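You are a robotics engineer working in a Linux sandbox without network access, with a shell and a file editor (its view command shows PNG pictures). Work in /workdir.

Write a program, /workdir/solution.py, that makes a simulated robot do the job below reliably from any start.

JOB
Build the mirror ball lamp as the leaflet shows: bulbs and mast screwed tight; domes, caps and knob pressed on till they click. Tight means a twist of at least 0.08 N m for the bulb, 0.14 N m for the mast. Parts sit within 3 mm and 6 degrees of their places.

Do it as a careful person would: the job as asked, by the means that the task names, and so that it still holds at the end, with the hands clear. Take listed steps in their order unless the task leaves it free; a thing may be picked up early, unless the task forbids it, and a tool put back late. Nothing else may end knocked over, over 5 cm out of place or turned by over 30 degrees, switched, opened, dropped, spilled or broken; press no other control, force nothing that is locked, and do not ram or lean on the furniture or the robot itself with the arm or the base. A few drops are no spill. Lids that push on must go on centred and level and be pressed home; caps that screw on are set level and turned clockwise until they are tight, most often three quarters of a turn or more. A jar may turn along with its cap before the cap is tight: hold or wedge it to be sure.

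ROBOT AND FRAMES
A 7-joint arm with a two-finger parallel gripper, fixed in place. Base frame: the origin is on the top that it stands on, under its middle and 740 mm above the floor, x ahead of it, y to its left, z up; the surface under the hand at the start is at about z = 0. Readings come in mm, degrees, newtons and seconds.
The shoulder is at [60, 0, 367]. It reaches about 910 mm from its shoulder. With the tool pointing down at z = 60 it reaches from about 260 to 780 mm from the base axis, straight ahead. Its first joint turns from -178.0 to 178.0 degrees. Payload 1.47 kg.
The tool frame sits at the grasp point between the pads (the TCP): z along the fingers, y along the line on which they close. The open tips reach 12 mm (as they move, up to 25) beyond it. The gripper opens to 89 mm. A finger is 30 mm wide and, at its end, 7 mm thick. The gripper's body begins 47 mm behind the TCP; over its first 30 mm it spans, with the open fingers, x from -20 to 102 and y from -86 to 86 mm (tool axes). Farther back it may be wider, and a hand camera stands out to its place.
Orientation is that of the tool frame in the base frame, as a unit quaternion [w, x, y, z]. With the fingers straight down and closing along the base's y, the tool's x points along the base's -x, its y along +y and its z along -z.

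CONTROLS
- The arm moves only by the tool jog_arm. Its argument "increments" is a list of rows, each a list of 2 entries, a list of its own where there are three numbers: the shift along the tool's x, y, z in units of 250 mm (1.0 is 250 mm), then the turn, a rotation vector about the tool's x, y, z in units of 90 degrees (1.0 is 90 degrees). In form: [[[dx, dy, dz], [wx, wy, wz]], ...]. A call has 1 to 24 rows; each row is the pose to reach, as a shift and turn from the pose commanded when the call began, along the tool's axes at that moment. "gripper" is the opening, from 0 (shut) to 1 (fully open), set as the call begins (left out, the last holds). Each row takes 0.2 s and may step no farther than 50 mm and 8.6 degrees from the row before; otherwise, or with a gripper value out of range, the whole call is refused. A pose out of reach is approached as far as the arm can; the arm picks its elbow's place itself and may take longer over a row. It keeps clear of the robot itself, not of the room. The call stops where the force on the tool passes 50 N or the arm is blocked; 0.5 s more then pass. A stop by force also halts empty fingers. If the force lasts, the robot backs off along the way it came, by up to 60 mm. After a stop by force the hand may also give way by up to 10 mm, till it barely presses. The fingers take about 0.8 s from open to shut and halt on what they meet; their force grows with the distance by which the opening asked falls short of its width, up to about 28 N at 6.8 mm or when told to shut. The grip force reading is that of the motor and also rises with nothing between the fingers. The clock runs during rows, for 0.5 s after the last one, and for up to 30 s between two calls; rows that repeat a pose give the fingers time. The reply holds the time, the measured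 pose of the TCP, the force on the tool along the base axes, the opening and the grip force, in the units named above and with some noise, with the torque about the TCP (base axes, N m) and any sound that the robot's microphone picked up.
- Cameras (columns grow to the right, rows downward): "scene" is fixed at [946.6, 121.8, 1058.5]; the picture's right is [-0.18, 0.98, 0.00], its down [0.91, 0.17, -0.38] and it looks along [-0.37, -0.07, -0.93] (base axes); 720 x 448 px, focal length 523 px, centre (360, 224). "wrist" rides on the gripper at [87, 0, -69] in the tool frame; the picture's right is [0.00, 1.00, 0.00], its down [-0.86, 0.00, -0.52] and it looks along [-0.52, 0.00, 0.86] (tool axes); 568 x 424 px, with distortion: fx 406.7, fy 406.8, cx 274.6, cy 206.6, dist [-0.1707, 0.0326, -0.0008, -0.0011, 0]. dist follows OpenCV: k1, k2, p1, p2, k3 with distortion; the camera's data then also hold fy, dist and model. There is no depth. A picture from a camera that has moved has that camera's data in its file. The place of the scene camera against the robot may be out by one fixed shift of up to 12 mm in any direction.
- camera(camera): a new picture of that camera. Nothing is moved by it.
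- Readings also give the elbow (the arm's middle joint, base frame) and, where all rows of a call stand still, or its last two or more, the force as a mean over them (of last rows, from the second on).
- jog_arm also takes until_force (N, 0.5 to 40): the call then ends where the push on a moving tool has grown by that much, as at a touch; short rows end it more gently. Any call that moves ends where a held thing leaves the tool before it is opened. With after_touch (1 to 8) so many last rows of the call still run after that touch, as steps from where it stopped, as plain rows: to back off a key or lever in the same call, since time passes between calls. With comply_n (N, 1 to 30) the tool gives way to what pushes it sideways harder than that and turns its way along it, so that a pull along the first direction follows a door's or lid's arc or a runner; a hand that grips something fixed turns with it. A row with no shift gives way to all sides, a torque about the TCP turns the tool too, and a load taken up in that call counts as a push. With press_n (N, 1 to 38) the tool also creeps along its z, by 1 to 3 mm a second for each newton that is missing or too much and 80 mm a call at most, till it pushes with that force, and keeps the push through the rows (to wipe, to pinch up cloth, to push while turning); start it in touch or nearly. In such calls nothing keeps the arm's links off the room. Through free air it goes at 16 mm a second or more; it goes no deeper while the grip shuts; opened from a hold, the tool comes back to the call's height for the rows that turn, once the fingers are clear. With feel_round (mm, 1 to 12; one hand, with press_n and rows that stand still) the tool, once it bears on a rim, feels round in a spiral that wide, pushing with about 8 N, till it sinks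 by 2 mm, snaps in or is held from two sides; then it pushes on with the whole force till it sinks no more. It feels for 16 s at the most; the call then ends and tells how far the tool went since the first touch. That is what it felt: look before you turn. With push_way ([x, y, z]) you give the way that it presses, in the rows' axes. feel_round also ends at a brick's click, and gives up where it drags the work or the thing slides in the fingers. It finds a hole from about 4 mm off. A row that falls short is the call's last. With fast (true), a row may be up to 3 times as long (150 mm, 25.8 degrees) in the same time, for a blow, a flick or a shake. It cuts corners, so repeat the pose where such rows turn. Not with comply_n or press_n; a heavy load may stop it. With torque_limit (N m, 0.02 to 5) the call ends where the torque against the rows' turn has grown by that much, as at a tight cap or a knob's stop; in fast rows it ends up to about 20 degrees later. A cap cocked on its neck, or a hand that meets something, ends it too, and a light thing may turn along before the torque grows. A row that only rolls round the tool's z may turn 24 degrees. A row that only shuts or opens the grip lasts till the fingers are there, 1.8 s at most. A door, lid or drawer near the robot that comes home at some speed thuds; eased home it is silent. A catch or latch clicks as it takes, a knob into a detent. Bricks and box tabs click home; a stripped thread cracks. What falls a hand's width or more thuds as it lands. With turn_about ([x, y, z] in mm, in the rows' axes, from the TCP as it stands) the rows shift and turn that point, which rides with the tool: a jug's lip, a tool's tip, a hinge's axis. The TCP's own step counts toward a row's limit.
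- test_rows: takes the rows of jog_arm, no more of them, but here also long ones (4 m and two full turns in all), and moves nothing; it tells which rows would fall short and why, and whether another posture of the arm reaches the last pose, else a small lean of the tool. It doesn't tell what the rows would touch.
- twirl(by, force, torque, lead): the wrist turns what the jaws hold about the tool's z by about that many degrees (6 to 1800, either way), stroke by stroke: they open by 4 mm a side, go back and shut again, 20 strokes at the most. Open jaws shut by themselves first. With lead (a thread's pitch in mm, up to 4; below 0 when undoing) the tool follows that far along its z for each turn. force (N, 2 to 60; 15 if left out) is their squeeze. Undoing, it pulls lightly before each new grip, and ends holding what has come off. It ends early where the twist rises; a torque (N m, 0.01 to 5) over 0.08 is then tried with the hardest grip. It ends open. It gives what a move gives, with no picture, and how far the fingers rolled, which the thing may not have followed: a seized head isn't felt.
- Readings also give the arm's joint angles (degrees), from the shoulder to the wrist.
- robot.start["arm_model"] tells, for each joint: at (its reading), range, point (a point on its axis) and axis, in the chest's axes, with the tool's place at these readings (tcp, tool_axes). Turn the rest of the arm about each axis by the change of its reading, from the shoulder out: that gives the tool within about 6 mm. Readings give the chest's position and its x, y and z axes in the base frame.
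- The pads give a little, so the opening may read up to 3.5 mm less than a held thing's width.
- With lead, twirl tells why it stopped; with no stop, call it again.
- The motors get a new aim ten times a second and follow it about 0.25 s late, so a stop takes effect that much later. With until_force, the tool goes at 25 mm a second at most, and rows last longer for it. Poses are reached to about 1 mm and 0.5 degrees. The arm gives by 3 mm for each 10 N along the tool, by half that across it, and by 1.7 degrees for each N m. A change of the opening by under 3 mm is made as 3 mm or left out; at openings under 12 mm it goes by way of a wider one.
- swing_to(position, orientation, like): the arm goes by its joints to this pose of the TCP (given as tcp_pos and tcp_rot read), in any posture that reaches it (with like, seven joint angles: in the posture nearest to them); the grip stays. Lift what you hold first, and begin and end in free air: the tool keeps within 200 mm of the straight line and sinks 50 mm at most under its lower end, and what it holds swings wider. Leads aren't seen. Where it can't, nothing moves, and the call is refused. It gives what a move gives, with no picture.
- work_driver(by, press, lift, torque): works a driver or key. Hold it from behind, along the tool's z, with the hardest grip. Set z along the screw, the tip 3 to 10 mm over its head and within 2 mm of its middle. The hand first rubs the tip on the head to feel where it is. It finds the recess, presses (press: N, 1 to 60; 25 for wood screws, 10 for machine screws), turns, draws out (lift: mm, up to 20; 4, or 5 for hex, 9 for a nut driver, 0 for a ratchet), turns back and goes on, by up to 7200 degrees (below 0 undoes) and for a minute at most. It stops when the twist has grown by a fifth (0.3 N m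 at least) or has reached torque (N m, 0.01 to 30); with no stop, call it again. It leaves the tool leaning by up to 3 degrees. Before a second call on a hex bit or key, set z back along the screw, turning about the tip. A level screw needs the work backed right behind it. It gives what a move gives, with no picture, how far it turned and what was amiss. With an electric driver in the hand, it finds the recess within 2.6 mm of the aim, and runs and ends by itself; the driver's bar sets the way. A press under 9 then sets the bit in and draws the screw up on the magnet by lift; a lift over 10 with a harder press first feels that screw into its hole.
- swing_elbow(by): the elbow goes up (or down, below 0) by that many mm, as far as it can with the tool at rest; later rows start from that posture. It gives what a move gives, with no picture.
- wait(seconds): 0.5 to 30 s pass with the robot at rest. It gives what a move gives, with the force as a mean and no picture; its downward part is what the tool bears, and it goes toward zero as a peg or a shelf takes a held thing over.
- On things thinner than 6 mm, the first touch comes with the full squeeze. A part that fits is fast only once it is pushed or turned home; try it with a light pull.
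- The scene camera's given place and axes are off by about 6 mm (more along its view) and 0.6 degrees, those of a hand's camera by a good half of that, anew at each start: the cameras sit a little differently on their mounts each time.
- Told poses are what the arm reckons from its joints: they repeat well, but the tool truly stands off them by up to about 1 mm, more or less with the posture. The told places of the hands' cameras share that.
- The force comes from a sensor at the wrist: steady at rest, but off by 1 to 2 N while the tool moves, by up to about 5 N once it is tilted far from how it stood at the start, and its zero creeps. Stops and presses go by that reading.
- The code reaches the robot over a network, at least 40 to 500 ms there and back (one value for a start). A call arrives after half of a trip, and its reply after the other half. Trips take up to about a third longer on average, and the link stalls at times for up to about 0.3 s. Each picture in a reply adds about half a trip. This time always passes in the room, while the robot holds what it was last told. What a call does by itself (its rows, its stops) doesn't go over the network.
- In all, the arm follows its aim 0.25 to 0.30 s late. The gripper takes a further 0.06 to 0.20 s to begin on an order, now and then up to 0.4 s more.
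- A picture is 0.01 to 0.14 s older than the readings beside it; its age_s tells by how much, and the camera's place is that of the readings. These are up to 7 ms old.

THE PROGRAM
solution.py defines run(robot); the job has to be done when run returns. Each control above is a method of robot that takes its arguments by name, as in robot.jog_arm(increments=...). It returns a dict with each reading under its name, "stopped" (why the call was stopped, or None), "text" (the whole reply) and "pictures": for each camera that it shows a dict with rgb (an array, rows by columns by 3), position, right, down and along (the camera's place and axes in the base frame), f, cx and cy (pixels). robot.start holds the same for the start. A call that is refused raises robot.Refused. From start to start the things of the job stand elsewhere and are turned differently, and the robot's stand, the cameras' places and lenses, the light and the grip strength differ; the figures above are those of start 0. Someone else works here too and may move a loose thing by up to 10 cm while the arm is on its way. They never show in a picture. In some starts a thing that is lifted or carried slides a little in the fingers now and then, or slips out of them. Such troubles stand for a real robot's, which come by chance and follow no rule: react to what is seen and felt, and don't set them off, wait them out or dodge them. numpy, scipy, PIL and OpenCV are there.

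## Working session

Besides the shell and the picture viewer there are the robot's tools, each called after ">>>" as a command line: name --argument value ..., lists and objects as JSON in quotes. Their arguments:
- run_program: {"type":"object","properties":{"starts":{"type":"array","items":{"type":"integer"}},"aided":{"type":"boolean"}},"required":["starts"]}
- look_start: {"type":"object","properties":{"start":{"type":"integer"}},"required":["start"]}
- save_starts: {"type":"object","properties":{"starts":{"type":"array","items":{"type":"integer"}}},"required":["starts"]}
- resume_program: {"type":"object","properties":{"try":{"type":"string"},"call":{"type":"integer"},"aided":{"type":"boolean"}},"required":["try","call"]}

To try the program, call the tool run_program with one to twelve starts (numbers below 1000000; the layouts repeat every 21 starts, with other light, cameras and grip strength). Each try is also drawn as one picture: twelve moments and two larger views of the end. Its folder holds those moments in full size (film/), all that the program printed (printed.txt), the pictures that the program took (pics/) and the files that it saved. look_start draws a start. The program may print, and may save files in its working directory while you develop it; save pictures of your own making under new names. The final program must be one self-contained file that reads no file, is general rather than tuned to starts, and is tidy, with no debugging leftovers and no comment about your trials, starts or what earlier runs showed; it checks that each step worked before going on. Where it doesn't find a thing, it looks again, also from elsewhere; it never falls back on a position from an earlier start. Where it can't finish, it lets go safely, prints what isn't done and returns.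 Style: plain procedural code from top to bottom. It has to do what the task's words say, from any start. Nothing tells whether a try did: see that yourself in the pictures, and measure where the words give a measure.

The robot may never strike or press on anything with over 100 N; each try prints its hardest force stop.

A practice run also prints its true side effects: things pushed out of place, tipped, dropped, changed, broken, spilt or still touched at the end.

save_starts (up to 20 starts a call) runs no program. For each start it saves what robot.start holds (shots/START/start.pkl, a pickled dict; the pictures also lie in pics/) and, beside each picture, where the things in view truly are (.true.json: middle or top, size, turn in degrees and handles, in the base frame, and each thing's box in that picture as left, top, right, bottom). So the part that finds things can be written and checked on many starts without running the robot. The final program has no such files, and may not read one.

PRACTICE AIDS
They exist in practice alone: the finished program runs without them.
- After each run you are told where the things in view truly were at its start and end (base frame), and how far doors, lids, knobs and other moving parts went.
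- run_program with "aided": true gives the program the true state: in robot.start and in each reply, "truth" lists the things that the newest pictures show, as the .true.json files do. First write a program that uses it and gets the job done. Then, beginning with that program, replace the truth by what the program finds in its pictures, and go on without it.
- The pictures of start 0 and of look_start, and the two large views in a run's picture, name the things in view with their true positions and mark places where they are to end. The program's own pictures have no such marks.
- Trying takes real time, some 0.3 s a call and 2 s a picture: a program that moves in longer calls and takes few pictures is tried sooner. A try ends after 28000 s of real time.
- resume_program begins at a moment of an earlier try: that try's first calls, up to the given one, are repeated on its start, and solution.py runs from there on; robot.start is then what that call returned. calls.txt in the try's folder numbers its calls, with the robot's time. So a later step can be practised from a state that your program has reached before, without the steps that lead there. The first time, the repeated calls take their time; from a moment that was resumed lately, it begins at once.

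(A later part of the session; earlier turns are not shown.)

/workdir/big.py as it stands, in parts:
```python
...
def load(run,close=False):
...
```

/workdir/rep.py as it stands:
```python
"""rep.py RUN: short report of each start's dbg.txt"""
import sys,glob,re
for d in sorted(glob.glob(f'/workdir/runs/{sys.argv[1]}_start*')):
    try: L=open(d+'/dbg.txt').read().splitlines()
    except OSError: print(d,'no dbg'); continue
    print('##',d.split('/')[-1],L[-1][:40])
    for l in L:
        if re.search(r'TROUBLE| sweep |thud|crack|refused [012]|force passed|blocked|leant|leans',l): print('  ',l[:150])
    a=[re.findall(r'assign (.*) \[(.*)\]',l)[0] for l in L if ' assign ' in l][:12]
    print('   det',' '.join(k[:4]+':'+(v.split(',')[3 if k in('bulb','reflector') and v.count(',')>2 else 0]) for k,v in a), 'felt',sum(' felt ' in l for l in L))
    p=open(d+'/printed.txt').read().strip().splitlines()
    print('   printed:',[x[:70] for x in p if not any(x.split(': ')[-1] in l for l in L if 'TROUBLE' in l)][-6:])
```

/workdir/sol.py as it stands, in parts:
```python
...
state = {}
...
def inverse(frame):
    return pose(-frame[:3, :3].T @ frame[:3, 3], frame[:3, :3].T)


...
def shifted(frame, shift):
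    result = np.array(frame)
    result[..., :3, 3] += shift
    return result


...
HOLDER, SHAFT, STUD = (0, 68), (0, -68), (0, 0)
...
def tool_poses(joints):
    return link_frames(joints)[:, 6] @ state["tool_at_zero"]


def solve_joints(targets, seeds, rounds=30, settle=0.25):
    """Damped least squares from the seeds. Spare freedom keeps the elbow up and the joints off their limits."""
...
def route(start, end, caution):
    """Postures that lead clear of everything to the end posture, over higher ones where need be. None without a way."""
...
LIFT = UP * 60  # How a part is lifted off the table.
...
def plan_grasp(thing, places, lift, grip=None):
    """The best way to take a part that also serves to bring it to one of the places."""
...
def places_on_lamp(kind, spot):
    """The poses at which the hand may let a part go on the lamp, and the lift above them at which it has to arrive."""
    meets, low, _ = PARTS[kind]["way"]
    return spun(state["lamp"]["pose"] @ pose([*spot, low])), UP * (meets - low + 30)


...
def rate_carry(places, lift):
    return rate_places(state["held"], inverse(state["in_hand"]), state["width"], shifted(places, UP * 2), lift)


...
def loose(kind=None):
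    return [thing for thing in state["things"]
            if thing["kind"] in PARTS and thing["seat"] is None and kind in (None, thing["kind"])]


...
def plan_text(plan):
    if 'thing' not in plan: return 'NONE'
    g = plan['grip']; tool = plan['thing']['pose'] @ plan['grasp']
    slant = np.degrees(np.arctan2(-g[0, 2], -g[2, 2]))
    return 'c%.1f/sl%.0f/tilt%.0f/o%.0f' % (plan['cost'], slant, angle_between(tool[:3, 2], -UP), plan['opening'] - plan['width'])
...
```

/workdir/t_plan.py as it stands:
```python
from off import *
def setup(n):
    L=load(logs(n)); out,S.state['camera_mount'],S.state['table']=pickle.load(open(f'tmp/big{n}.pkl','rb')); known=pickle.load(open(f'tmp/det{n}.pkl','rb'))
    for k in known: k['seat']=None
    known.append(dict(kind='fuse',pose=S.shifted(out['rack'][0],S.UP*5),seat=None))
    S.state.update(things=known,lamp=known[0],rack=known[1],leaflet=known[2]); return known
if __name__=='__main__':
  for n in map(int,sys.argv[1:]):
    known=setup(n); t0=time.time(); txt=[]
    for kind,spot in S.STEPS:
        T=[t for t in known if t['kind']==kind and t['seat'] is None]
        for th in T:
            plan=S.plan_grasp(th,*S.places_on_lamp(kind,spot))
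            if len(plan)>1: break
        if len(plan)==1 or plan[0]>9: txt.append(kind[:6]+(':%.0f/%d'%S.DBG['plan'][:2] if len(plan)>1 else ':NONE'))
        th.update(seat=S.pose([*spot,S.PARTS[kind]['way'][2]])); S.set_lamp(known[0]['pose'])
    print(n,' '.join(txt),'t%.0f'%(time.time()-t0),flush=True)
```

>>> run_program --starts '[122,123,124,125,126,127,128,129,130,131]'

```text
start 122: the program ran to its end; ended at 1717 s after 733 calls; force stops 0; side effects: none; picture: runs/036_start122/film.png
truly, at the start (base frame, mm): lamp base middle [389.0, 106.0, 33.0], turned 45.0 degrees; reflector middle [231.0, -45.0, 8.0], turned 63.0 degrees; reflector middle [225.0, -233.0, 8.0], turned -173.0 degrees; reflector middle [310.0, -311.0, 8.0], turned -151.0 degrees; reflector middle [299.0, -183.0, 8.0], turned 65.0 degrees; fuse middle [586.0, 73.0, 21.0], turned 45.0 degrees; collar middle [584.0, 373.0, 7.0], turned -1.0 degrees; mirror ball middle [763.0, 281.0, 45.0], turned 112.0 degrees; bulb middle [314.0, -73.0, 13.0], turned 20.0 degrees; red dome middle [275.0, 209.0, 25.0], turned 167.0 degrees; bulb middle [395.0, -191.0, 13.0], turned 52.0 degrees; yellow dome middle [434.0, 307.0, 25.0], turned 165.0 degrees; bulb middle [483.0, -143.0, 13.0], turned -133.0 degrees; green dome middle [146.0, -157.0, 25.0], turned 176.0 degrees; bulb middle [511.0, 241.0, 13.0], turned -20.0 degrees; blue dome middle [212.0, 40.0, 25.0], turned -137.0 degrees
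truly, at the end (base frame, mm): lamp base middle [388.0, 107.0, 33.0], turned 44.0 degrees; mirror ball middle [388.0, 106.0, 150.0], turned 22.0 degrees; red dome middle [377.0, 18.0, 78.0], turned -63.0 degrees; yellow dome middle [477.0, 116.0, 78.0], turned -47.0 degrees; green dome middle [399.0, 195.0, 78.0], turned 99.0 degrees; blue dome middle [300.0, 97.0, 78.0], turned 79.0 degrees; fuse cap middle [340.0, 155.0, 62.0], turned 111.0 degrees; speed knob middle [436.0, 58.0, 53.0], turned -76.0 degrees; tip cap middle [388.0, 107.0, 205.0], turned 12.0 degrees; bulb rack middle [504.0, -11.0, 9.0], turned 45.0 degrees
bulb: the bulb is not where it was
The lamp is built.

start 123: the program ran to its end; ended at 1573 s after 723 calls; force stops 0; side effects: none; picture: runs/036_start123/film.png
truly, at the start (base frame, mm): lamp base middle [495.0, 212.0, 33.0], turned 45.0 degrees; reflector middle [368.0, -207.0, 8.0], turned -158.0 degrees; reflector middle [318.0, -57.0, 8.0], turned 112.0 degrees; reflector middle [338.0, 78.0, 8.0], turned 39.0 degrees; reflector middle [359.0, -121.0, 8.0], turned 42.0 degrees; collar middle [679.0, 313.0, 7.0], turned 104.0 degrees; mirror ball middle [682.0, 433.0, 45.0], turned -26.0 degrees; bulb middle [380.0, 308.0, 13.0], turned -124.0 degrees; red dome middle [277.0, 133.0, 38.0], turned 17.0 degrees; bulb middle [764.0, 290.0, 13.0], turned -49.0 degrees; yellow dome middle [619.0, 524.0, 25.0], turned -97.0 degrees; bulb middle [634.0, 41.0, 13.0], turned 124.0 degrees; green dome middle [464.0, -71.0, 25.0], turned 146.0 degrees; bulb middle [459.0, 33.0, 13.0], turned 130.0 degrees; blue dome middle [389.0, 13.0, 38.0], turned 32.0 degrees; fuse cap middle [558.0, 378.0, 14.0], turned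 72.0 degrees
truly, at the end (base frame, mm): lamp base middle [494.0, 212.0, 33.0], turned 45.0 degrees; mirror ball middle [494.0, 212.0, 150.0], turned 21.0 degrees; red dome middle [484.0, 123.0, 78.0], turned -58.0 degrees; yellow dome middle [583.0, 222.0, 78.0], turned -61.0 degrees; green dome middle [505.0, 300.0, 78.0], turned 91.0 degrees; blue dome middle [406.0, 201.0, 78.0], turned 107.0 degrees; fuse cap middle [446.0, 260.0, 62.0], turned 43.0 degrees; speed knob middle [543.0, 163.0, 53.0], turned -125.0 degrees; mast middle [494.0, 212.0, 128.0], turned 179.0 degrees; tip cap middle [494.0, 212.0, 205.0], turned 116.0 degrees; bulb rack middle [617.0, 87.0, 9.0], turned 45.0 degrees
The lamp is built.

start 124: the program ran to its end; ended at 1501 s after 716 calls; force stops 0; side effects: none; picture: runs/036_start124/film.png
truly, at the start (base frame, mm): lamp base middle [419.0, 219.0, 33.0], turned 47.0 degrees; reflector middle [492.0, -79.0, 8.0], turned 19.0 degrees; reflector middle [267.0, -48.0, 8.0], turned 58.0 degrees; reflector middle [332.0, 86.0, 8.0], turned 118.0 degrees; reflector middle [330.0, -80.0, 8.0], turned -99.0 degrees; fuse middle [629.0, 170.0, 21.0], turned 45.0 degrees; collar middle [388.0, 392.0, 7.0], turned -161.0 degrees; mirror ball middle [530.0, 563.0, 45.0], turned 21.0 degrees; bulb middle [391.0, 34.0, 13.0], turned 145.0 degrees; red dome middle [230.0, 179.0, 25.0], turned 142.0 degrees; bulb middle [282.0, 48.0, 13.0], turned -41.0 degrees; yellow dome middle [604.0, 445.0, 25.0], turned -150.0 degrees; bulb middle [715.0, 246.0, 13.0], turned -161.0 degrees; green dome middle [207.0, 10.0, 25.0], turned 25.0 degrees; bulb middle [636.0, 236.0, 13.0], turned -48.0 degrees; blue dome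 middle [291.0, -160.0, 25.0], turned 34.0 degrees
truly, at the end (base frame, mm): lamp base middle [418.0, 219.0, 33.0], turned 46.0 degrees; mirror ball middle [418.0, 219.0, 150.0], turned 8.0 degrees; red dome middle [410.0, 131.0, 78.0], turned -58.0 degrees; yellow dome middle [507.0, 232.0, 78.0], turned -45.0 degrees; green dome middle [427.0, 308.0, 78.0], turned 92.0 degrees; blue dome middle [330.0, 207.0, 78.0], turned -154.0 degrees; fuse cap middle [369.0, 266.0, 62.0], turned 94.0 degrees; speed knob middle [467.0, 172.0, 53.0], turned -61.0 degrees; tip cap middle [418.0, 219.0, 205.0], turned -3.0 degrees; leaflet middle [218.0, 430.0, 133.0], turned 48.0 degrees; bulb rack middle [546.0, 86.0, 9.0], turned 45.0 degrees
mast: the mast slipped out of the fingers
blue dome: the blue dome is not where it was
The lamp is built.

start 125: the program ran to its end; ended at 1587 s after 782 calls; force stops 0; side effects: none; picture: runs/036_start125/film.png
truly, at the start (base frame, mm): lamp base middle [500.0, -150.0, 33.0], turned 0.0 degrees; reflector middle [551.0, -397.0, 8.0], turned -153.0 degrees; reflector middle [96.0, -174.0, 8.0], turned 178.0 degrees; reflector middle [491.0, -8.0, 8.0], turned 144.0 degrees; reflector middle [206.0, -196.0, 8.0], turned 176.0 degrees; fuse middle [615.0, -325.0, 21.0], turned 0.0 degrees; collar middle [719.0, -342.0, 7.0], turned -38.0 degrees; mirror ball middle [708.0, -148.0, 45.0], turned 95.0 degrees; bulb middle [353.0, -372.0, 13.0], turned -80.0 degrees; red dome middle [322.0, -29.0, 38.0], turned 5.0 degrees; bulb middle [424.0, -396.0, 13.0], turned -50.0 degrees; yellow dome middle [870.0, -146.0, 25.0], turned 86.0 degrees; bulb middle [711.0, -244.0, 13.0], turned 39.0 degrees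; green dome middle [255.0, -304.0, 25.0], turned -24.0 degrees; bulb middle [561.0, -1.0, 13.0], turned -103.0 degrees; blue dome middle [296.0, -131.0, 25.0], turned 66.0 degrees
truly, at the end (base frame, mm): lamp base middle [499.0, -151.0, 33.0], turned -1.0 degrees; collar middle [898.0, -325.0, 7.0], turned -104.0 degrees; mirror ball middle [708.0, -148.0, 45.0], turned 95.0 degrees; red dome middle [429.0, -205.0, 78.0], turned -71.0 degrees; yellow dome middle [569.0, -206.0, 78.0], turned -93.0 degrees; green dome middle [570.0, -96.0, 78.0], turned 68.0 degrees; blue dome middle [430.0, -95.0, 78.0], turned 30.0 degrees; fuse cap middle [500.0, -83.0, 62.0], turned -45.0 degrees; speed knob middle [499.0, -219.0, 53.0], turned 94.0 degrees; mast middle [499.0, -151.0, 128.0], turned -100.0 degrees; tip cap middle [712.0, -55.0, 9.0], turned 149.0 degrees; leaflet middle [403.0, 140.0, 133.0], turned -2.0 degrees; bulb rack middle [497.0, -325.0, 9.0], turned 0.0 degrees
fuse cap: the fingers met something on their way to the part
reflector: the reflector slipped out of the fingers
green dome: the green dome is not where it was
yellow dome: the yellow dome is not where it was
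collar: the collar is not where it was
collar: the collar slipped out of the fingers
collar: there is no way to take the collar
collar: there is no way to take the collar
collar: there is no way to take the collar
collar: there is no way to take the collar
collar: there is no way to take the collar
collar: there is no way to take the collar
collar: there is no way to take the collar
collar: there is no way to take the collar
collar: there is no way to take the collar
collar: there is no way to take the collar
collar: there is no way to take the collar
collar: there is no way to take the collar
collar: there is no way to take the collar
collar: there is no way to take the collar
collar: there is no way to take the collar
collar: there is no way to take the collar
collar: there is no way to take the collar
collar: there is no way to take the collar
Not done: collar, ball, top cap

start 126: the program ran to its end; ended at 1361 s after 652 calls; force stops 0; side effects: none; picture: runs/036_start126/film.png
truly, at the start (base frame, mm): lamp base middle [518.0, 152.0, 33.0], turned 48.0 degrees; reflector middle [420.0, -124.0, 8.0], turned 40.0 degrees; reflector middle [485.0, -183.0, 8.0], turned -52.0 degrees; reflector middle [348.0, 199.0, 8.0], turned 41.0 degrees; reflector middle [338.0, -225.0, 8.0], turned -22.0 degrees; fuse middle [679.0, 96.0, 21.0], turned 45.0 degrees; collar middle [701.0, 190.0, 7.0], turned 160.0 degrees; mirror ball middle [683.0, 315.0, 45.0], turned 44.0 degrees; bulb middle [605.0, -78.0, 13.0], turned 2.0 degrees; red dome middle [425.0, 295.0, 25.0], turned 68.0 degrees; bulb middle [292.0, -31.0, 13.0], turned 145.0 degrees; yellow dome middle [548.0, 495.0, 25.0], turned -127.0 degrees; bulb middle [700.0, 18.0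, 13.0], turned -50.0 degrees; green dome middle [385.0, -2.0, 25.0], turned -13.0 degrees; bulb middle [559.0, -121.0, 13.0], turned -57.0 degrees; blue dome middle [264.0, -165.0, 25.0], turned 68.0 degrees
truly, at the end (base frame, mm): lamp base middle [516.0, 152.0, 33.0], turned 49.0 degrees; mirror ball middle [517.0, 152.0, 150.0], turned -11.0 degrees; red dome middle [512.0, 63.0, 78.0], turned -57.0 degrees; yellow dome middle [604.0, 168.0, 78.0], turned -85.0 degrees; green dome middle [521.0, 241.0, 78.0], turned -161.0 degrees; blue dome middle [429.0, 135.0, 78.0], turned -86.0 degrees; fuse cap middle [465.0, 197.0, 62.0], turned -93.0 degrees; speed knob middle [568.0, 107.0, 53.0], turned -45.0 degrees; tip cap middle [516.0, 152.0, 205.0], turned -113.0 degrees; leaflet middle [277.0, 376.0, 133.0], turned 44.0 degrees; bulb rack middle [595.0, 13.0, 9.0], turned 45.0 degrees
fuse cap: the fingers did not close on the fuse cap
The lamp is built.

start 127: the program ran to its end; ended at 1543 s after 716 calls; force stops 0; side effects: none; picture: runs/036_start127/film.png
truly, at the start (base frame, mm): lamp base middle [495.0, 141.0, 33.0], turned 45.0 degrees; reflector middle [456.0, -49.0, 8.0], turned -56.0 degrees; reflector middle [423.0, -232.0, 8.0], turned -168.0 degrees; reflector middle [279.0, -179.0, 8.0], turned 39.0 degrees; reflector middle [399.0, -120.0, 8.0], turned 15.0 degrees; fuse middle [700.0, 99.0, 21.0], turned 45.0 degrees; collar middle [664.0, 250.0, 7.0], turned -150.0 degrees; mirror ball middle [688.0, 491.0, 45.0], turned -78.0 degrees; bulb middle [592.0, -70.0, 13.0], turned -24.0 degrees; red dome middle [320.0, 94.0, 38.0], turned 48.0 degrees; bulb middle [687.0, 170.0, 13.0], turned -4.0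 degrees; yellow dome middle [801.0, 225.0, 25.0], turned 9.0 degrees; bulb middle [496.0, -175.0, 13.0], turned -27.0 degrees; green dome middle [301.0, -93.0, 38.0], turned 25.0 degrees; bulb middle [593.0, 258.0, 13.0], turned 27.0 degrees; blue dome middle [381.0, 13.0, 25.0], turned -106.0 degrees
truly, at the end (base frame, mm): lamp base middle [495.0, 142.0, 33.0], turned 45.0 degrees; mirror ball middle [494.0, 142.0, 150.0], turned -108.0 degrees; red dome middle [484.0, 53.0, 78.0], turned 18.0 degrees; yellow dome middle [583.0, 152.0, 78.0], turned -52.0 degrees; green dome middle [505.0, 230.0, 78.0], turned 101.0 degrees; blue dome middle [406.0, 131.0, 78.0], turned 89.0 degrees; fuse cap middle [447.0, 190.0, 62.0], turned 75.0 degrees; speed knob middle [543.0, 94.0, 53.0], turned 62.0 degrees; mast middle [495.0, 142.0, 128.0], turned -57.0 degrees; tip cap middle [495.0, 142.0, 205.0], turned -105.0 degrees; leaflet middle [337.0, 418.0, 133.0], turned 37.0 degrees; bulb rack middle [617.0, 16.0, 9.0], turned 45.0 degrees
knob: the fingers did not close on the knob
The lamp is built.

start 128: the program ran to its end; ended at 1638 s after 700 calls; force stops 0; side effects: none; picture: runs/036_start128/film.png
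truly, at the start (base frame, mm): lamp base middle [479.0, 188.0, 33.0], turned -139.0 degrees; reflector middle [268.0, -84.0, 8.0], turned -116.0 degrees; reflector middle [515.0, 18.0, 8.0], turned 159.0 degrees; reflector middle [245.0, 26.0, 8.0], turned -62.0 degrees; reflector middle [438.0, -238.0, 8.0], turned -11.0 degrees; fuse middle [627.0, 6.0, 21.0], turned 50.0 degrees; collar middle [672.0, 313.0, 7.0], turned 132.0 degrees; mirror ball middle [711.0, 227.0, 45.0], turned 37.0 degrees; bulb middle [454.0, -20.0, 13.0], turned -154.0 degrees; red dome middle [240.0, -215.0, 25.0], turned -72.0 degrees; bulb middle [717.0, 41.0, 13.0], turned -77.0 degrees; yellow dome middle [575.0, 360.0, 25.0], turned -77.0 degrees; bulb middle [595.0, 83.0, 13.0], turned -4.0 degrees; green dome middle [381.0, -98.0, 25.0], turned -11.0 degrees; bulb middle [650.0, 106.0, 13.0], turned 31.0 degrees; blue dome middle [326.0, -12.0, 25.0], turned -7.0 degrees
truly, at the end (base frame, mm): lamp base middle [478.0, 187.0, 33.0], turned -140.0 degrees; mirror ball middle [478.0, 188.0, 150.0], turned 77.0 degrees; red dome middle [496.0, 275.0, 78.0], turned 100.0 degrees; yellow dome middle [390.0, 184.0, 78.0], turned 69.0 degrees; green dome middle [461.0, 100.0, 78.0], turned -50.0 degrees; blue dome middle [567.0, 191.0, 78.0], turned -66.0 degrees; fuse cap middle [523.0, 135.0, 62.0], turned 78.0 degrees; speed knob middle [434.0, 239.0, 53.0], turned -163.0 degrees; mast middle [478.0, 187.0, 128.0], turned 26.0 degrees; tip cap middle [478.0, 187.0, 205.0], turned 34.0 degrees; leaflet middle [267.0, 339.0, 133.0], turned 54.0 degrees
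reflector: the reflector is not where it was
reflector: the reflector is not where it was
mast: the fingers met something on their way to the part
collar: the fingers did not close on the collar
The lamp is built.

start 129: the program ran to its end; ended at 1711 s after 728 calls; force stops 0; side effects: none; picture: runs/036_start129/film.png
truly, at the start (base frame, mm): lamp base middle [318.0, -370.0, 33.0], turned 86.0 degrees; reflector middle [508.0, -654.0, 8.0], turned 147.0 degrees; reflector middle [421.0, -719.0, 8.0], turned 177.0 degrees; reflector middle [394.0, -528.0, 8.0], turned 5.0 degrees; reflector middle [421.0, -650.0, 8.0], turned 162.0 degrees; fuse middle [475.0, -235.0, 21.0], turned 90.0 degrees; collar middle [362.0, 27.0, 7.0], turned -166.0 degrees; mirror ball middle [206.0, -10.0, 45.0], turned 16.0 degrees; bulb middle [505.0, -533.0, 13.0], turned 60.0 degrees; red dome middle [225.0, -562.0, 38.0], turned 97.0 degrees; bulb middle [165.0, -454.0, 13.0], turned -40.0 degrees; yellow dome middle [187.0, -198.0, 25.0], turned -27.0 degrees; bulb middle [497.0, -77.0, 13.0], turned -3.0 degrees; green dome middle [333.0, -629.0, 25.0], turned 42.0 degrees; bulb middle [332.0, -215.0, 13.0], turned -9.0 degrees; blue dome middle [324.0, -533.0, 38.0], turned 90.0 degrees
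truly, at the end (base frame, mm): lamp base middle [317.0, -370.0, 33.0], turned 86.0 degrees; mirror ball middle [318.0, -370.0, 150.0], turned -87.0 degrees; red dome middle [367.0, -444.0, 78.0], turned 138.0 degrees; yellow dome middle [377.0, -304.0, 78.0], turned 25.0 degrees; green dome middle [267.0, -296.0, 78.0], turned -138.0 degrees; blue dome middle [258.0, -436.0, 78.0], turned 70.0 degrees; fuse cap middle [249.0, -365.0, 62.0], turned 168.0 degrees; speed knob middle [385.0, -375.0, 53.0], turned 73.0 degrees; tip cap middle [317.0, -370.0, 205.0], turned 144.0 degrees; bulb rack middle [475.0, -352.0, 9.0], turned 90.0 degrees
collar: the collar slipped out of the fingers
The lamp is built.

start 130: the program ran to its end; ended at 1657 s after 772 calls; force stops 0; side effects: none; picture: runs/036_start130/film.png
truly, at the start (base frame, mm): lamp base middle [456.0, 80.0, 33.0], turned 150.0 degrees; reflector middle [409.0, -203.0, 8.0], turned 40.0 degrees; reflector middle [337.0, -268.0, 8.0], turned 39.0 degrees; reflector middle [392.0, -300.0, 8.0], turned -29.0 degrees; reflector middle [236.0, -355.0, 8.0], turned -155.0 degrees; fuse middle [665.0, -7.0, 21.0], turned 45.0 degrees; collar middle [752.0, 60.0, 7.0], turned 141.0 degrees; mirror ball middle [620.0, 191.0, 45.0], turned -130.0 degrees; bulb middle [265.0, -133.0, 13.0], turned 41.0 degrees; bulb middle [723.0, -27.0, 13.0], turned -52.0 degrees; yellow dome middle [739.0, 304.0, 25.0], turned -104.0 degrees; bulb middle [669.0, 113.0, 13.0], turned 35.0 degrees; green dome middle [210.0, -64.0, 38.0], turned 43.0 degrees; bulb middle [590.0, -189.0, 11.0], turned -45.0 degrees; blue dome middle [356.0, -71.0, 38.0], turned 21.0 degrees; fuse cap middle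 [868.0, 198.0, 14.0], turned -116.0 degrees
truly, at the end (base frame, mm): lamp base middle [455.0, 79.0, 33.0], turned 150.0 degrees; mirror ball middle [454.0, 79.0, 150.0], turned -129.0 degrees; red dome middle [543.0, 93.0, 78.0], turned 102.0 degrees; yellow dome middle [421.0, 162.0, 78.0], turned 72.0 degrees; green dome middle [367.0, 66.0, 78.0], turned 176.0 degrees; blue dome middle [488.0, -3.0, 78.0], turned 21.0 degrees; fuse cap middle [421.0, 20.0, 62.0], turned 124.0 degrees; speed knob middle [488.0, 138.0, 53.0], turned -163.0 degrees; tip cap middle [455.0, 79.0, 205.0], turned 163.0 degrees; leaflet middle [268.0, 282.0, 133.0], turned 47.0 degrees
bulb: the fingers met something on their way to the part
The lamp is built.

start 131: the program ran to its end; ended at 1539 s after 790 calls; force stops 0; side effects: none; picture: runs/036_start131/film.png
truly, at the start (base frame, mm): lamp base middle [460.0, 177.0, 33.0], turned 45.0 degrees; reflector middle [416.0, -124.0, 8.0], turned 109.0 degrees; reflector middle [253.0, -108.0, 8.0], turned -17.0 degrees; reflector middle [261.0, -23.0, 8.0], turned 139.0 degrees; reflector middle [332.0, -44.0, 8.0], turned 54.0 degrees; collar middle [609.0, 462.0, 7.0], turned 53.0 degrees; mirror ball middle [772.0, 381.0, 45.0], turned 57.0 degrees; red dome middle [250.0, 139.0, 38.0], turned 29.0 degrees; bulb middle [455.0, -19.0, 13.0], turned -32.0 degrees; yellow dome middle [561.0, 368.0, 25.0], turned -148.0 degrees; bulb middle [699.0, 203.0, 13.0], turned 116.0 degrees; green dome middle [335.0, 54.0, 25.0], turned -136.0 degrees; bulb middle [635.0, 295.0, 13.0], turned 35.0 degrees; blue dome middle [335.0, -240.0, 25.0], turned 44.0 degrees; fuse cap middle [824.0, 234.0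, 14.0], turned -87.0 degrees; speed knob middle [797.0, 190.0, 10.0], turned -25.0 degrees
truly, at the end (base frame, mm): lamp base middle [460.0, 176.0, 33.0], turned 45.0 degrees; mirror ball middle [460.0, 176.0, 150.0], turned 115.0 degrees; red dome middle [449.0, 88.0, 78.0], turned -47.0 degrees; yellow dome middle [548.0, 187.0, 78.0], turned -74.0 degrees; green dome middle [471.0, 265.0, 78.0], turned 107.0 degrees; blue dome middle [371.0, 166.0, 78.0], turned 43.0 degrees; fuse cap middle [412.0, 225.0, 62.0], turned 32.0 degrees; speed knob middle [508.0, 128.0, 53.0], turned -56.0 degrees; tip cap middle [460.0, 176.0, 205.0], turned 168.0 degrees; leaflet middle [283.0, 411.0, 133.0], turned 44.0 degrees; bulb rack middle [597.0, 33.0, 9.0], turned 45.0 degrees
fuse cap: the fingers did not close on the fuse cap
blue dome: the blue dome does not go on
The lamp is built.
```

```bash
cd /workdir; python3 rep.py 036 | grep -v "no way to take the collar"
```

```text
## 036_start122 731|1714 checkpoint end
   241|452 TROUBLE the bulb is not where it was
   det blue:0.52 gree:0.49 yell:0.46 red :0.62 ball:0.64 fuse:0.77 coll:0.78 top :0.89 mast:0.69 bulb:0.82 refl:0.71 knob:0.74 felt 4
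   printed: ['The lamp is built.']
## 036_start123 721|1570 checkpoint end
   det blue:0.41 gree:0.63 yell:0.63 red :0.64 ball:0.7 fuse:0.76 coll:0.94 top :0.94 mast:0.63 bulb:0.81 refl:0.73 knob:0.85 felt 1
   printed: ['The lamp is built.']
## 036_start124 714|1498 checkpoint end
   379|888 TROUBLE the mast slipped out of the fingers
   447|1066 TROUBLE the blue dome is not where it was
   det blue:0.55 gree:0.55 yell:0.54 red :0.72 ball:0.73 fuse:0.92 coll:0.94 top :0.96 mast:0.64 bulb:0.8 refl:0.79 knob:0.84 felt 4
   printed: ['The lamp is built.']
## 036_start125 780|1584 checkpoint end
   104|182 TROUBLE the fingers met something on their way to the part
   170|284 TROUBLE the reflector slipped out of the fingers
   497|1138 TROUBLE the green dome is not where it was
   581|1305 TROUBLE the yellow dome is not where it was
   691|1465 TROUBLE the collar is not where it was
   707|1491    . z 312.0 F [-0.2,-1.8,-6.8] T [-0.07,-0.39,0.16] w 0.0 {'stopped': 'the held thing left the tool','heard': 'thud'}
   708|1492 TROUBLE the collar slipped out of the fingers
   det blue:0.52 gree:0.64 yell:0.62 red :0.74 ball:0.61 fuse:0.82 coll:0.8 top :0.91 mast:0.64 bulb:0.81 refl:0.78 knob:0.78 felt 4
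   printed: ['Not done: collar, ball, top cap']
## 036_start126 650|1359 checkpoint end
   114|189 TROUBLE the fingers did not close on the fuse cap
   det blue:0.67 gree:0.54 yell:0.56 red :0.55 ball:0.65 fuse:0.85 coll:0.96 top :0.92 mast:0.77 bulb:0.84 refl:0.76 knob:0.85 felt 0
   printed: ['The lamp is built.']
## 036_start127 714|1540 checkpoint end
   62|128 TROUBLE the fingers did not close on the knob
   det blue:0.55 gree:0.48 yell:0.6 red :0.68 ball:0.77 fuse:0.88 coll:0.9 top :0.95 mast:0.73 bulb:0.84 refl:0.76 knob:0.83 felt 1
   printed: ['The lamp is built.']
## 036_start128 698|1635 checkpoint end
   132|249 TROUBLE the reflector is not where it was
   139|264 TROUBLE the reflector is not where it was
   368|972 TROUBLE the fingers met something on their way to the part
   615|1495 TROUBLE the fingers did not close on the collar
   det blue:0.62 gree:0.51 yell:0.67 red :0.67 ball:0.65 fuse:0.73 coll:0.78 top :0.94 mast:0.63 bulb:0.78 refl:0.8 knob:0.63 felt 0
   printed: ['The lamp is built.']
## 036_start129 726|1706 checkpoint end
   634|1536 TROUBLE the collar slipped out of the fingers
   det blue:0.64 gree:0.64 yell:0.61 red :0.81 ball:0.71 fuse:0.82 coll:0.95 top :0.94 mast:0.61 bulb:0.82 refl:0.8 knob:0.86 felt 1
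   printed: ['The lamp is built.']
## 036_start130 770|1655 checkpoint end
   287|642 TROUBLE the fingers met something on their way to the part
   det blue:0.5 gree:0.53 yell:0.58 red :0.69 ball:0.61 fuse:0.85 coll:0.9 top :0.94 mast:0.55 bulb:0.81 refl:0.78 knob:0.83 felt 2
   printed: ['The lamp is built.']
## 036_start131 788|1537 checkpoint end
   105|179 TROUBLE the fingers did not close on the fuse cap
   499|1104 TROUBLE the blue dome does not go on
   det blue:0.54 gree:0.56 yell:0.48 red :0.62 ball:0.61 fuse:0.68 coll:0.79 top :0.89 mast:0.71 bulb:0.77 refl:0.75 knob:0.58 felt 5
   printed: ['The lamp is built.']
```

```bash
cd /workdir; grep -n -A32 "checkpoint before 16" runs/036_start125/dbg.txt | cut -c1-240
```

```text
335:687|1459 checkpoint before 16 collar
336-687|1459 ===== collar c4.0/sl10/tilt10/o18 796.6
337-691|1465 refit collar [-0.48,0.13,0.02] turn 0.0 score 0.0 of 0.75 err -
338-691|1465 TROUBLE the collar is not where it was
339-691|1465 checkpoint trouble
340-695|1471 assign collar [0.93]
341-695|1471 ===== collar c5.6/sl30/tilt30/o18 851.0
342-698|1477 refit collar [-0.58,0.5,-0.05] turn 0.0 score 0.82 of 0.75 err -
343-705|1488 grip collar 31.7 expected 32.0 F [0.5,-0.6,2.3]
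344-706|1490 carry 1.8
345-707|1491    . z 312.0 F [-0.2,-1.8,-6.8] T [-0.07,-0.39,0.16] w 0.0 {'stopped': 'the held thing left the tool','heard': 'thud'}
346-708|1492    . z 82.0 F [3.5,0.6,-7.0] T [-0.15,0.15,-0.13] w 0.0 {'stopped': 'the held thing left the tool'}
347-708|1492 TROUBLE the collar slipped out of the fingers
348-708|1492 checkpoint trouble
349-712|1498 assign collar [0.93]
350-712|1498 ===== collar NONE 954.9
351-712|1498 rearrange NONE (0,0,14,74.8,0.0)
352-712|1498 rearrange NONE (0,0,14,74.8,0.0)
353-712|1498 TROUBLE there is no way to take the collar
354-712|1498 checkpoint trouble
355-716|1504 assign collar [0.91]
356-716|1504 ===== collar NONE 954.9
357-716|1504 rearrange NONE (0,0,14,74.8,0.0)
358-716|1504 rearrange NONE (0,0,14,74.8,0.0)
359-716|1504 TROUBLE there is no way to take the collar
360-716|1504 checkpoint trouble
361-720|1509 assign collar [0.92]
362-720|1509 ===== collar NONE 955.0
363-720|1509 rearrange NONE (0,0,14,74.8,0.0)
364-720|1509 rearrange NONE (0,0,14,74.8,0.0)
365-720|1509 TROUBLE there is no way to take the collar
366-720|1509 checkpoint trouble
367-724|1514 assign collar [0.91]
```

View /workdir/runs/036_start125/film.png

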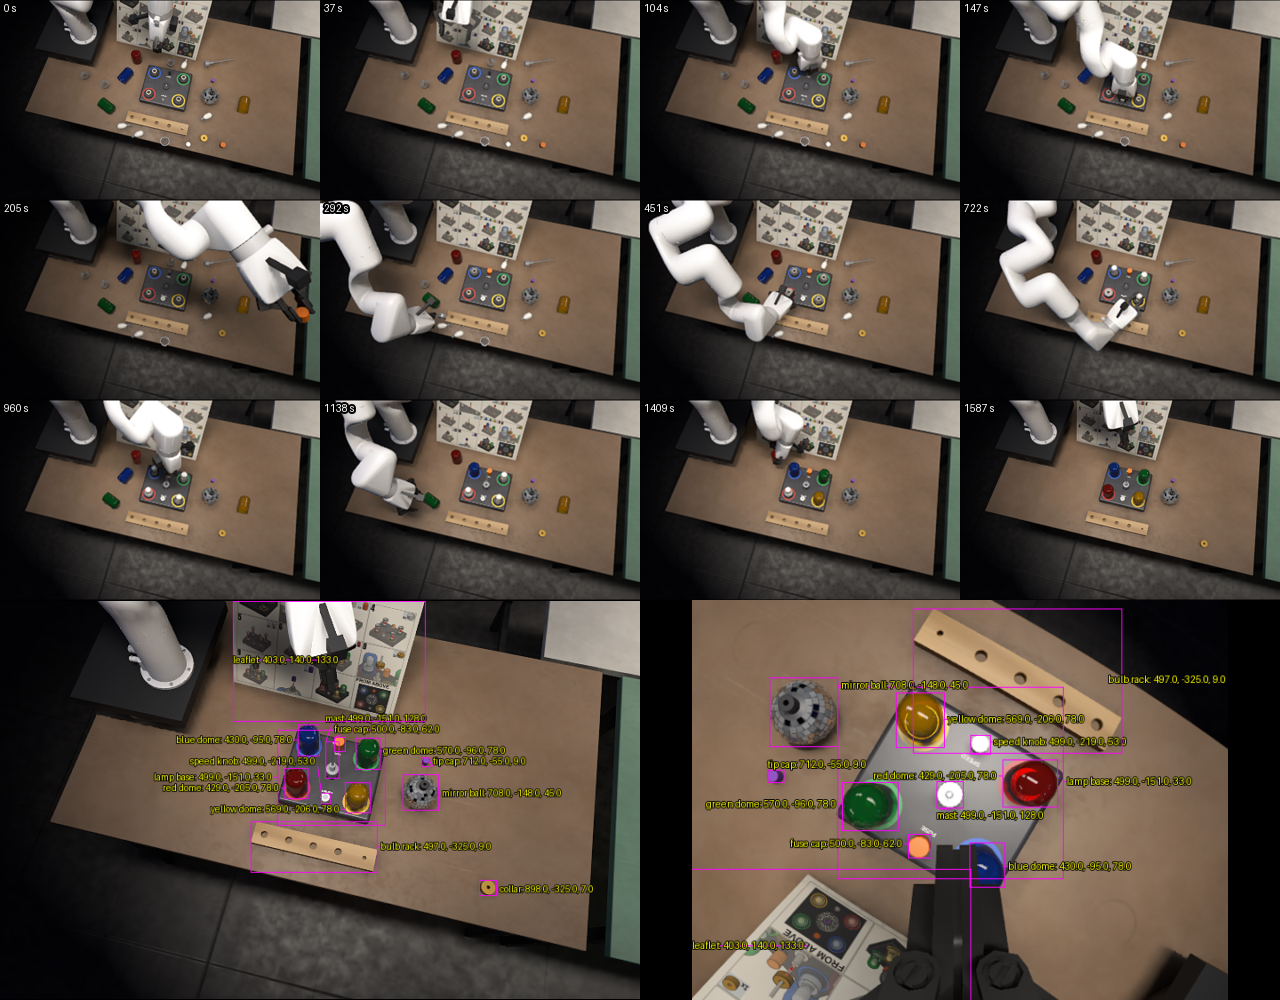

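```bash
cd /workdir; cat > t_sw.py <<'EOF'
import pickle, sys
from sol import *
import sol
def views(run):
    out=[]
    with open(f'runs/{run}/views.pkl','rb') as f:
        while True:
            try: out.append(pickle.load(f))
            except EOFError: return out
V=views('036_start125')
e=[v for v in V if v['n']==698][0]
state.update(e['state'])
c=loose('collar')[0]
plan=plan_grasp(c,*places_on_lamp('collar',STUD))
print(plan_text(plan))
tool=shifted(c['pose']@plan['grasp'],LIFT)
q,ok=solve_joints(tool[None],plan['behind'][None],settle=0)
state.update(joints=q[0],tool=tool,held=c,in_hand=inverse(plan['grip']),width=32)
print(q.round(), tool[:3,3])
j,costs=rate_carry(*places_on_lamp('collar',STUD))
costs+=np.abs(j[:,1]-state['joints']).max(axis=1)/400
end=j[costs.argmin(),1]
way=route(q[0],end,1.0)
s=q[0]
for w in way:
    print(w.round(), tool_poses(s+np.linspace(0,1,6)[:,None]*(w-s))[:,:3,3].round().tolist()); s=w
n,st=pickle.load(open('runs/036_start125/ckpt_708.pkl','rb'))
print(st['joints'],st['tool'][:3,3])
EOF
PYTHONPATH=.:$PYTHONPATH python3 t_sw.py; sed -n 700,712p runs/036_start125/calls.txt; grep -h -B3 -A3 "left the tool" runs/036_start12[459]/dbg.txt | cut -c1-200
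```

```text
c5.3/sl30/tilt30/o18
[[-15.  70. -10.  58. -10.  26.  37.]] [ 792.08744399 -298.38564216   89.2264518 ]
[-15.  35. -10.  58. -10.  26.  37.] [[792.0, -298.0, 89.0], [819.0, -305.0, 187.0], [835.0, -310.0, 287.0], [838.0, -310.0, 389.0], [829.0, -308.0, 490.0], [809.0, -303.0, 589.0]]
[ -2.  17.  -6. 107. -22.  77. 137.] [[809.0, -303.0, 589.0], [784.0, -274.0, 498.0], [738.0, -240.0, 416.0], [672.0, -205.0, 348.0], [591.0, -173.0, 298.0], [502.0, -148.0, 268.0]]
[-13.2  71.1 -12.6  57.   -5.9  27.6  34.6] [ 790.2 -295.7   82. ]
700 1484.9 s jog_arm
701 1486.1 s wait
702 1487.8 s jog_arm
703 1489.5 s jog_arm
704 1491.2 s swing_to
705 1492.5 s wait
706 1494.4 s swing_to
707 1494.5 s camera
708 1498.0 s swing_to
709 1498.2 s camera
710 1499.9 s swing_to
711 1500.0 s camera
712 1503.6 s swing_to
368|869 ===== mast c7.2/sl70/tilt24/o18 812.0
371|875 refit mast [-0.0,-1.8,-0.1] turn 0.48 score 0.85 of 0.64 err -
378|886 grip mast 14.1 expected 14.0 F [0.0,-0.9,0.3]
379|888    . z 89.3 F [0.0,-0.8,0.2] T [0.11,0.01,0.06] w 0.0 {'stopped': 'row 5: the held thing left the tool'}
379|888 TROUBLE the mast slipped out of the fingers
379|888 checkpoint trouble
383|895 assign mast [0.59,0.22]
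--
162|270 refit reflector [0.06,0.22,0.02] turn 0.04 score 0.83 of 0.75 err -
167|279 grip reflector 38.0 expected 38.8 F [0.3,0.3,0.5]
168|280 carry 2.3
169|282    . z 201.6 F [1.8,0.4,2.9] T [-0.1,0.1,0.04] w 20.1 {'stopped': 'the held thing left the tool'}
170|284    . z 197.7 F [0.1,0.5,0.6] T [-0.08,0.01,0.01] w 0.0 {'stopped': 'the held thing left the tool'}
170|284 TROUBLE the reflector slipped out of the fingers
170|284 checkpoint trouble
174|289 assign reflector [0.76,0.47]
--
698|1477 refit collar [-0.58,0.5,-0.05] turn 0.0 score 0.82 of 0.75 err -
705|1488 grip collar 31.7 expected 32.0 F [0.5,-0.6,2.3]
706|1490 carry 1.8
707|1491    . z 312.0 F [-0.2,-1.8,-6.8] T [-0.07,-0.39,0.16] w 0.0 {'stopped': 'the held thing left the tool','heard': 'thud'}
708|1492    . z 82.0 F [3.5,0.6,-7.0] T [-0.15,0.15,-0.13] w 0.0 {'stopped': 'the held thing left the tool'}
708|1492 TROUBLE the collar slipped out of the fingers
708|1492 checkpoint trouble
712|1498 assign collar [0.93]
--
624|1516 ===== collar c4.0/sl-10/tilt10/o18 362.4
628|1524 refit collar [-0.05,-0.06,0.01] turn 0.0 score 0.77 of 0.75 err -
633|1534 grip collar 30.7 expected 32.0 F [0.7,0.6,-0.1]
634|1536    . z 89.2 F [1.0,0.9,-0.5] T [-0.13,0.17,0.01] w 0.0 {'stopped': 'row 5: the held thing left the tool'}
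634|1536 TROUBLE the collar slipped out of the fingers
634|1536 checkpoint trouble
638|1542 assign collar [0.78]
```

```bash
cd /workdir; cat runs/033_start115/printed.txt | cut -c1-200; grep -h -A1 "left the tool" runs/0[23]*/dbg.txt | grep -v "^--" | cut -c1-150 | head -70
```

```text
1528.6 [481.6, -475.3, 322.8] [-0.9, -0.2, 0.8] [-47.6, 25.5, -2.3, 86.4, 5.0, 58.8, -138.8] None None
0 2 0.9 1.0
0 5 0.9 1.0
0 10 1.0 1.0
0 20 1.4 1.3
0 40 2.4 2.5
3 2 1.6 0.9
3 5 0.9 1.0
3 10 1.0 1.0
3 20 2.1 2.0
6 2 0.9 0.8
6 5 1.0 0.9
6 10 1.0 1.1
6 20 1.2 1.2
6 40 1.6 1.7
639|1472    . z 90.2 F [-0.7,0.0,-1.9] T [0.07,-0.28,0.04] w 0.0 {'stopped': 'row 3: the held thing left the tool'}
640|1472 held top cap foot [0.0,0.0,0.0] turn [-0.0,-0.0,0.0] [0.0,0.0,0.0]
237|400    . z 368.6 F [0.8,0.2,-1.4] T [-0.13,0.16,-0.04] w 0.0 {'stopped': 'the held thing left the tool','heard': 'thud,thud,thud,thud'}
237|400 TROUBLE the bulb slipped out of the fingers
235|377    . z 376.7 F [-0.8,-0.4,-0.5] T [0.05,-0.09,0.05] w 0.0 {'stopped': 'the held thing left the tool','heard': 'thud,thud,thud'}
235|377 TROUBLE the bulb slipped out of the fingers
532|1148    . z 74.6 F [-0.2,-0.5,2.7] T [0.04,-0.01,-0.01] w 0.0 {'stopped': 'row 1: the held thing left the tool'}
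532|1148 grip yellow dome 0.0 expected 50.0 F [-0.2,-0.5,2.7]
419|1076    . z 112.6 F [0.9,0.2,-0.1] T [-0.05,0.1,0.05] w 33.5 {'stopped': 'row 5: the held thing left the tool'}
419|1076 TROUBLE a move was stopped: stopped in row 5: the held thing left the tool; the commanded pose is now the measured one
419|1076 checkpoint trouble
420|1077    . z 112.6 F [0.8,0.2,-0.1] T [-0.04,0.09,0.05] w 0.0 {'stopped': 'the held thing left the tool'}
420|1077 TROUBLE the green dome slipped out of the fingers
591|1361    . z 158.9 F [-0.3,-0.2,-0.8] T [0.04,-0.12,-0.01] w 0.0 {'stopped': 'row 5: the held thing left the tool'}
591|1361 TROUBLE the ball slipped out of the fingers
471|1080    . z 91.1 F [-0.3,0.4,0.6] T [0.03,0.0,0.13] w 26.8 {'stopped': 'row 4: the held thing left the tool'}
471|1080 TROUBLE a move was stopped: stopped in row 4: the held thing left the tool; the commanded pose is now the measured one
471|1080 checkpoint trouble
686|1473    . z 178.6 F [2.1,6.4,4.2] T [-0.58,0.01,0.19] w 12.4 {'stopped': 'the held thing left the tool'}
686|1473 TROUBLE the arm was stopped on its way: the held thing left the tool; the commanded pose is now the measured one
686|1473 checkpoint trouble
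546|1244    . z 91.8 F [1.6,2.8,-0.7] T [-0.26,0.2,0.25] w 0.0 {'stopped': 'row 5: the held thing left the tool'}
546|1244 TROUBLE the green dome slipped out of the fingers
675|1588    . z 160.2 F [0.6,-0.2,0.4] T [0.04,0.1,0.04] w 0.0 {'stopped': 'the held thing left the tool'}
675|1588 TROUBLE the ball slipped out of the fingers
703|1686    . z 75.2 F [0.8,-0.7,0.3] T [0.11,0.12,0.07] w 0.0 {'stopped': 'row 4: the held thing left the tool'}
703|1686 TROUBLE the ball slipped out of the fingers
733|1541    . z 205.9 F [-2.2,-0.1,-9.6] T [0.12,-0.21,0.0] w 0.0 {'stopped': 'the held thing left the tool','heard': 'thud'}
733|1541 TROUBLE the ball slipped out of the fingers
475|1119    . z 113.1 F [0.3,0.1,-0.4] T [0.0,0.05,0.01] w 37.6 {'stopped': 'row 4: the held thing left the tool'}
475|1119 TROUBLE the green dome slipped out of the fingers
733|1526    . z 235.7 F [4.1,-0.3,-8.8] T [0.1,0.37,0.07] w 0.0 {'stopped': 'the held thing left the tool','heard': 'thud'}
675|1586    . z 195.7 F [1.9,-2.0,4.0] T [0.21,0.3,0.13] w 0.0 {'stopped': 'the held thing left the tool'}
675|1586 checkpoint before 17 ball
379|888    . z 89.3 F [0.0,-0.8,0.2] T [0.11,0.01,0.06] w 0.0 {'stopped': 'row 5: the held thing left the tool'}
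379|888 TROUBLE the mast slipped out of the fingers
169|282    . z 201.6 F [1.8,0.4,2.9] T [-0.1,0.1,0.04] w 20.1 {'stopped': 'the held thing left the tool'}
170|284    . z 197.7 F [0.1,0.5,0.6] T [-0.08,0.01,0.01] w 0.0 {'stopped': 'the held thing left the tool'}
170|284 TROUBLE the reflector slipped out of the fingers
707|1491    . z 312.0 F [-0.2,-1.8,-6.8] T [-0.07,-0.39,0.16] w 0.0 {'stopped': 'the held thing left the tool','heard': 'thud'}
708|1492    . z 82.0 F [3.5,0.6,-7.0] T [-0.15,0.15,-0.13] w 0.0 {'stopped': 'the held thing left the tool'}
708|1492 TROUBLE the collar slipped out of the fingers
634|1536    . z 89.2 F [1.0,0.9,-0.5] T [-0.13,0.17,0.01] w 0.0 {'stopped': 'row 5: the held thing left the tool'}
634|1536 TROUBLE the collar slipped out of the fingers
```

```bash
cd /workdir; cat smoke2.py | head -80; cat ed.py
```

```text
"""Kinematic dry run with parts in fallen poses."""
import sys
args=sys.argv[1:]; sys.argv=sys.argv[:1]
exec(open('smoke.py').read().replace("S.refit=S.refit_rack=lambda v,t:True","S.refit=S.refit_rack=lambda v,t,*a:True"))
S.dbg=lambda *a: d(*a) if a[0] in('TROUBLE','rearrange','=====') else None
S.look_at=lambda *a:None
def rf(v,t,*a):
    t['pose']=S.shifted(t['pose'],S.UP*(S.resting_pose(t['kind'],(0,0),90-S.angle_between(t['pose'][:3,2],S.UP),0)-t['pose'])[2,3]); return True
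S.refit=rf
class Stuck(Exception): pass
def lose(t): raise Stuck()
S.lose=lose
n=int(args[0]); rng=np.random.default_rng(int(args[1]))
CASES=[('fuse',0),('fuse',90),('knob',0),('knob',-90),('fuse cap',0),('fuse cap',-90),('reflector',0),('reflector',-90),('mast',90),('collar',0),('ball',0),('ball',-28),('ball',-28),('ball',55),('ball',55),('top cap',0),('top cap',-90),('red dome',-90)]
for kind,rise in CASES:
    if args[2:] and kind not in args[2:]: continue
    known=setup(n); t0=time.time()
    for t in known: t.update(near=None,doubts=0,ends_known=True,racked=t['kind']=='fuse')
    r=Fake(); S.note(r.rep()); S.state['swung']=False
    for k,spot in S.STEPS:
        if k==kind: break
        t=S.loose(k)[0]; t.update(seat=S.pose([*spot,S.PARTS[k]['way'][2]]),racked=False); S.set_lamp(S.state['lamp']['pose'])
    for t in S.loose(kind)[1:]: S.state['things'][:]=[x for x in S.state['things'] if x is not t]
    t=S.loose(kind)[0]; t['racked']=False
    t['pose']=S.resting_pose(kind,S.free_spots(t)[1],rise,rng.uniform(0,360))
    print('##',kind,rise,flush=True)
    try: ok=S.do_step(r,kind,spot)
    except Stuck: ok='stuck'
    print('   ->',ok,round(time.time()-t0),flush=True)
def sub(path, old, new, count=1):
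    path='/workdir/src/'+path+'.py' if '/' not in path else path
    s=open(path).read()
    assert s.count(old)>=1, (path, old)
    open(path,'w').write(s.replace(old,new,count))
def between(path, a, b, new):
    path='/workdir/src/'+path+'.py' if '/' not in path else path
    s=open(path).read(); i=s.index(a); j=s.index(b,i+1) if b else len(s)
    open(path,'w').write(s[:i]+new+s[j:])
```

```bash
cd /workdir; cat smoke.py
```

```text
"""Kinematics-only dry run of the building logic (no physics, pictures ignored)."""
from t_plan import *
from scipy.spatial.transform import Rotation
class Fake:
    class Refused(Exception): pass
    def __init__(s): s.q=np.array([0,-5,0,110,0,75,0.]); s.w=89.; s.clock=0; s.T=S.tool_poses(s.q[None])[0]; s.tq=0
    def rep(s,**k):
        x,y,z,w=Rotation.from_matrix(s.T[:3,:3]).as_quat()
        return {'clock':s.clock,'tcp_pos':s.T[:3,3].tolist(),'tcp_rot':[w,x,y,z],'joint angles':s.q.tolist(),'width':s.w,'ft_force':[0,0,0],'ft_torque':[0,0,s.tq],'stopped':None,**k}
    def goto(s,T):
        q,ok=S.solve_joints(T[None],s.q[None],rounds=12,settle=0); s.q=q[0]; s.T=T
        if not ok[0]: print('   unreachable in jog',s.q.round())
    def jog_arm(s,increments,gripper=None,press_n=None,turn_about=None,**k):
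        assert 1<=len(increments)<=24
        json.dumps([increments,gripper,k,turn_about]); T0=s.T
        if gripper is not None: s.w=max(gripper*89,WIDTH[0] if gripper==0 else 0); s.tq=0
        if turn_about: s.tq+=.1; return s.rep()
        d,r=increments[-1]; s.goto(T0@S.pose(np.array(d)*250,S.turn_matrix(np.array(r)*90))); s.clock+=.2*len(increments)+.6
        return s.rep(**(dict(heard='snap') if press_n else {}))
    def swing_to(s,position,orientation,like):
        s.clock+=np.abs(s.q-like).max()/40+.6; s.q=np.array(like); s.T=S.tool_poses(s.q[None])[0]; return s.rep()
    def wait(s,seconds): return s.rep()
    def twirl(s,**k): return s.rep(stopped='torque asked for')
WIDTH=[0]
grasp=S.grasp
def grasp2(robot,plan): WIDTH[0]=plan['width']; return grasp(robot,plan)
S.grasp=grasp2; hf=S.holds_fast; S.holds_fast=lambda r,u: hf(r,u) or True
S.take_view=lambda r:None; S.refit=S.refit_rack=lambda v,t:True; S.refit_lamp=lambda v:True; S.refit_held=lambda v:0; S.check_seated=lambda r,t:None
d=S.dbg; S.dbg=lambda *a: d(*a) if a[0] in('TROUBLE','rearrange') or (a[0]=='carry' and a[1]>9) else None
travel=S.travel
def travel2(r,b):
    try: travel(r,b)
    except S.Trouble:
        pickle.dump((S.state['joints'],b,S.dbg_state()),open(f'tmp/route{n}.pkl','wb')); raise
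S.travel=travel2
def fp(r,t): pickle.dump(S.dbg_state(),open(f'tmp/stuck{n}.pkl','wb')); raise SystemExit('stuck')
S.lose=lambda t: fp(0,t)
for n in map(int,sys.argv[1:]):
    known=setup(n); t0=time.time()
    for t in known: t.update(near=None,doubts=0,ends_known=True,racked=t['kind']=='fuse')
    r=Fake(); S.note(r.rep()); print('layout',n,flush=True)
    for kind,spot in S.STEPS:
        if not S.do_step(r,kind,spot): print('FAILED',kind); break
    print('  t',round(time.time()-t0),'clock',round(r.clock),flush=True)
```

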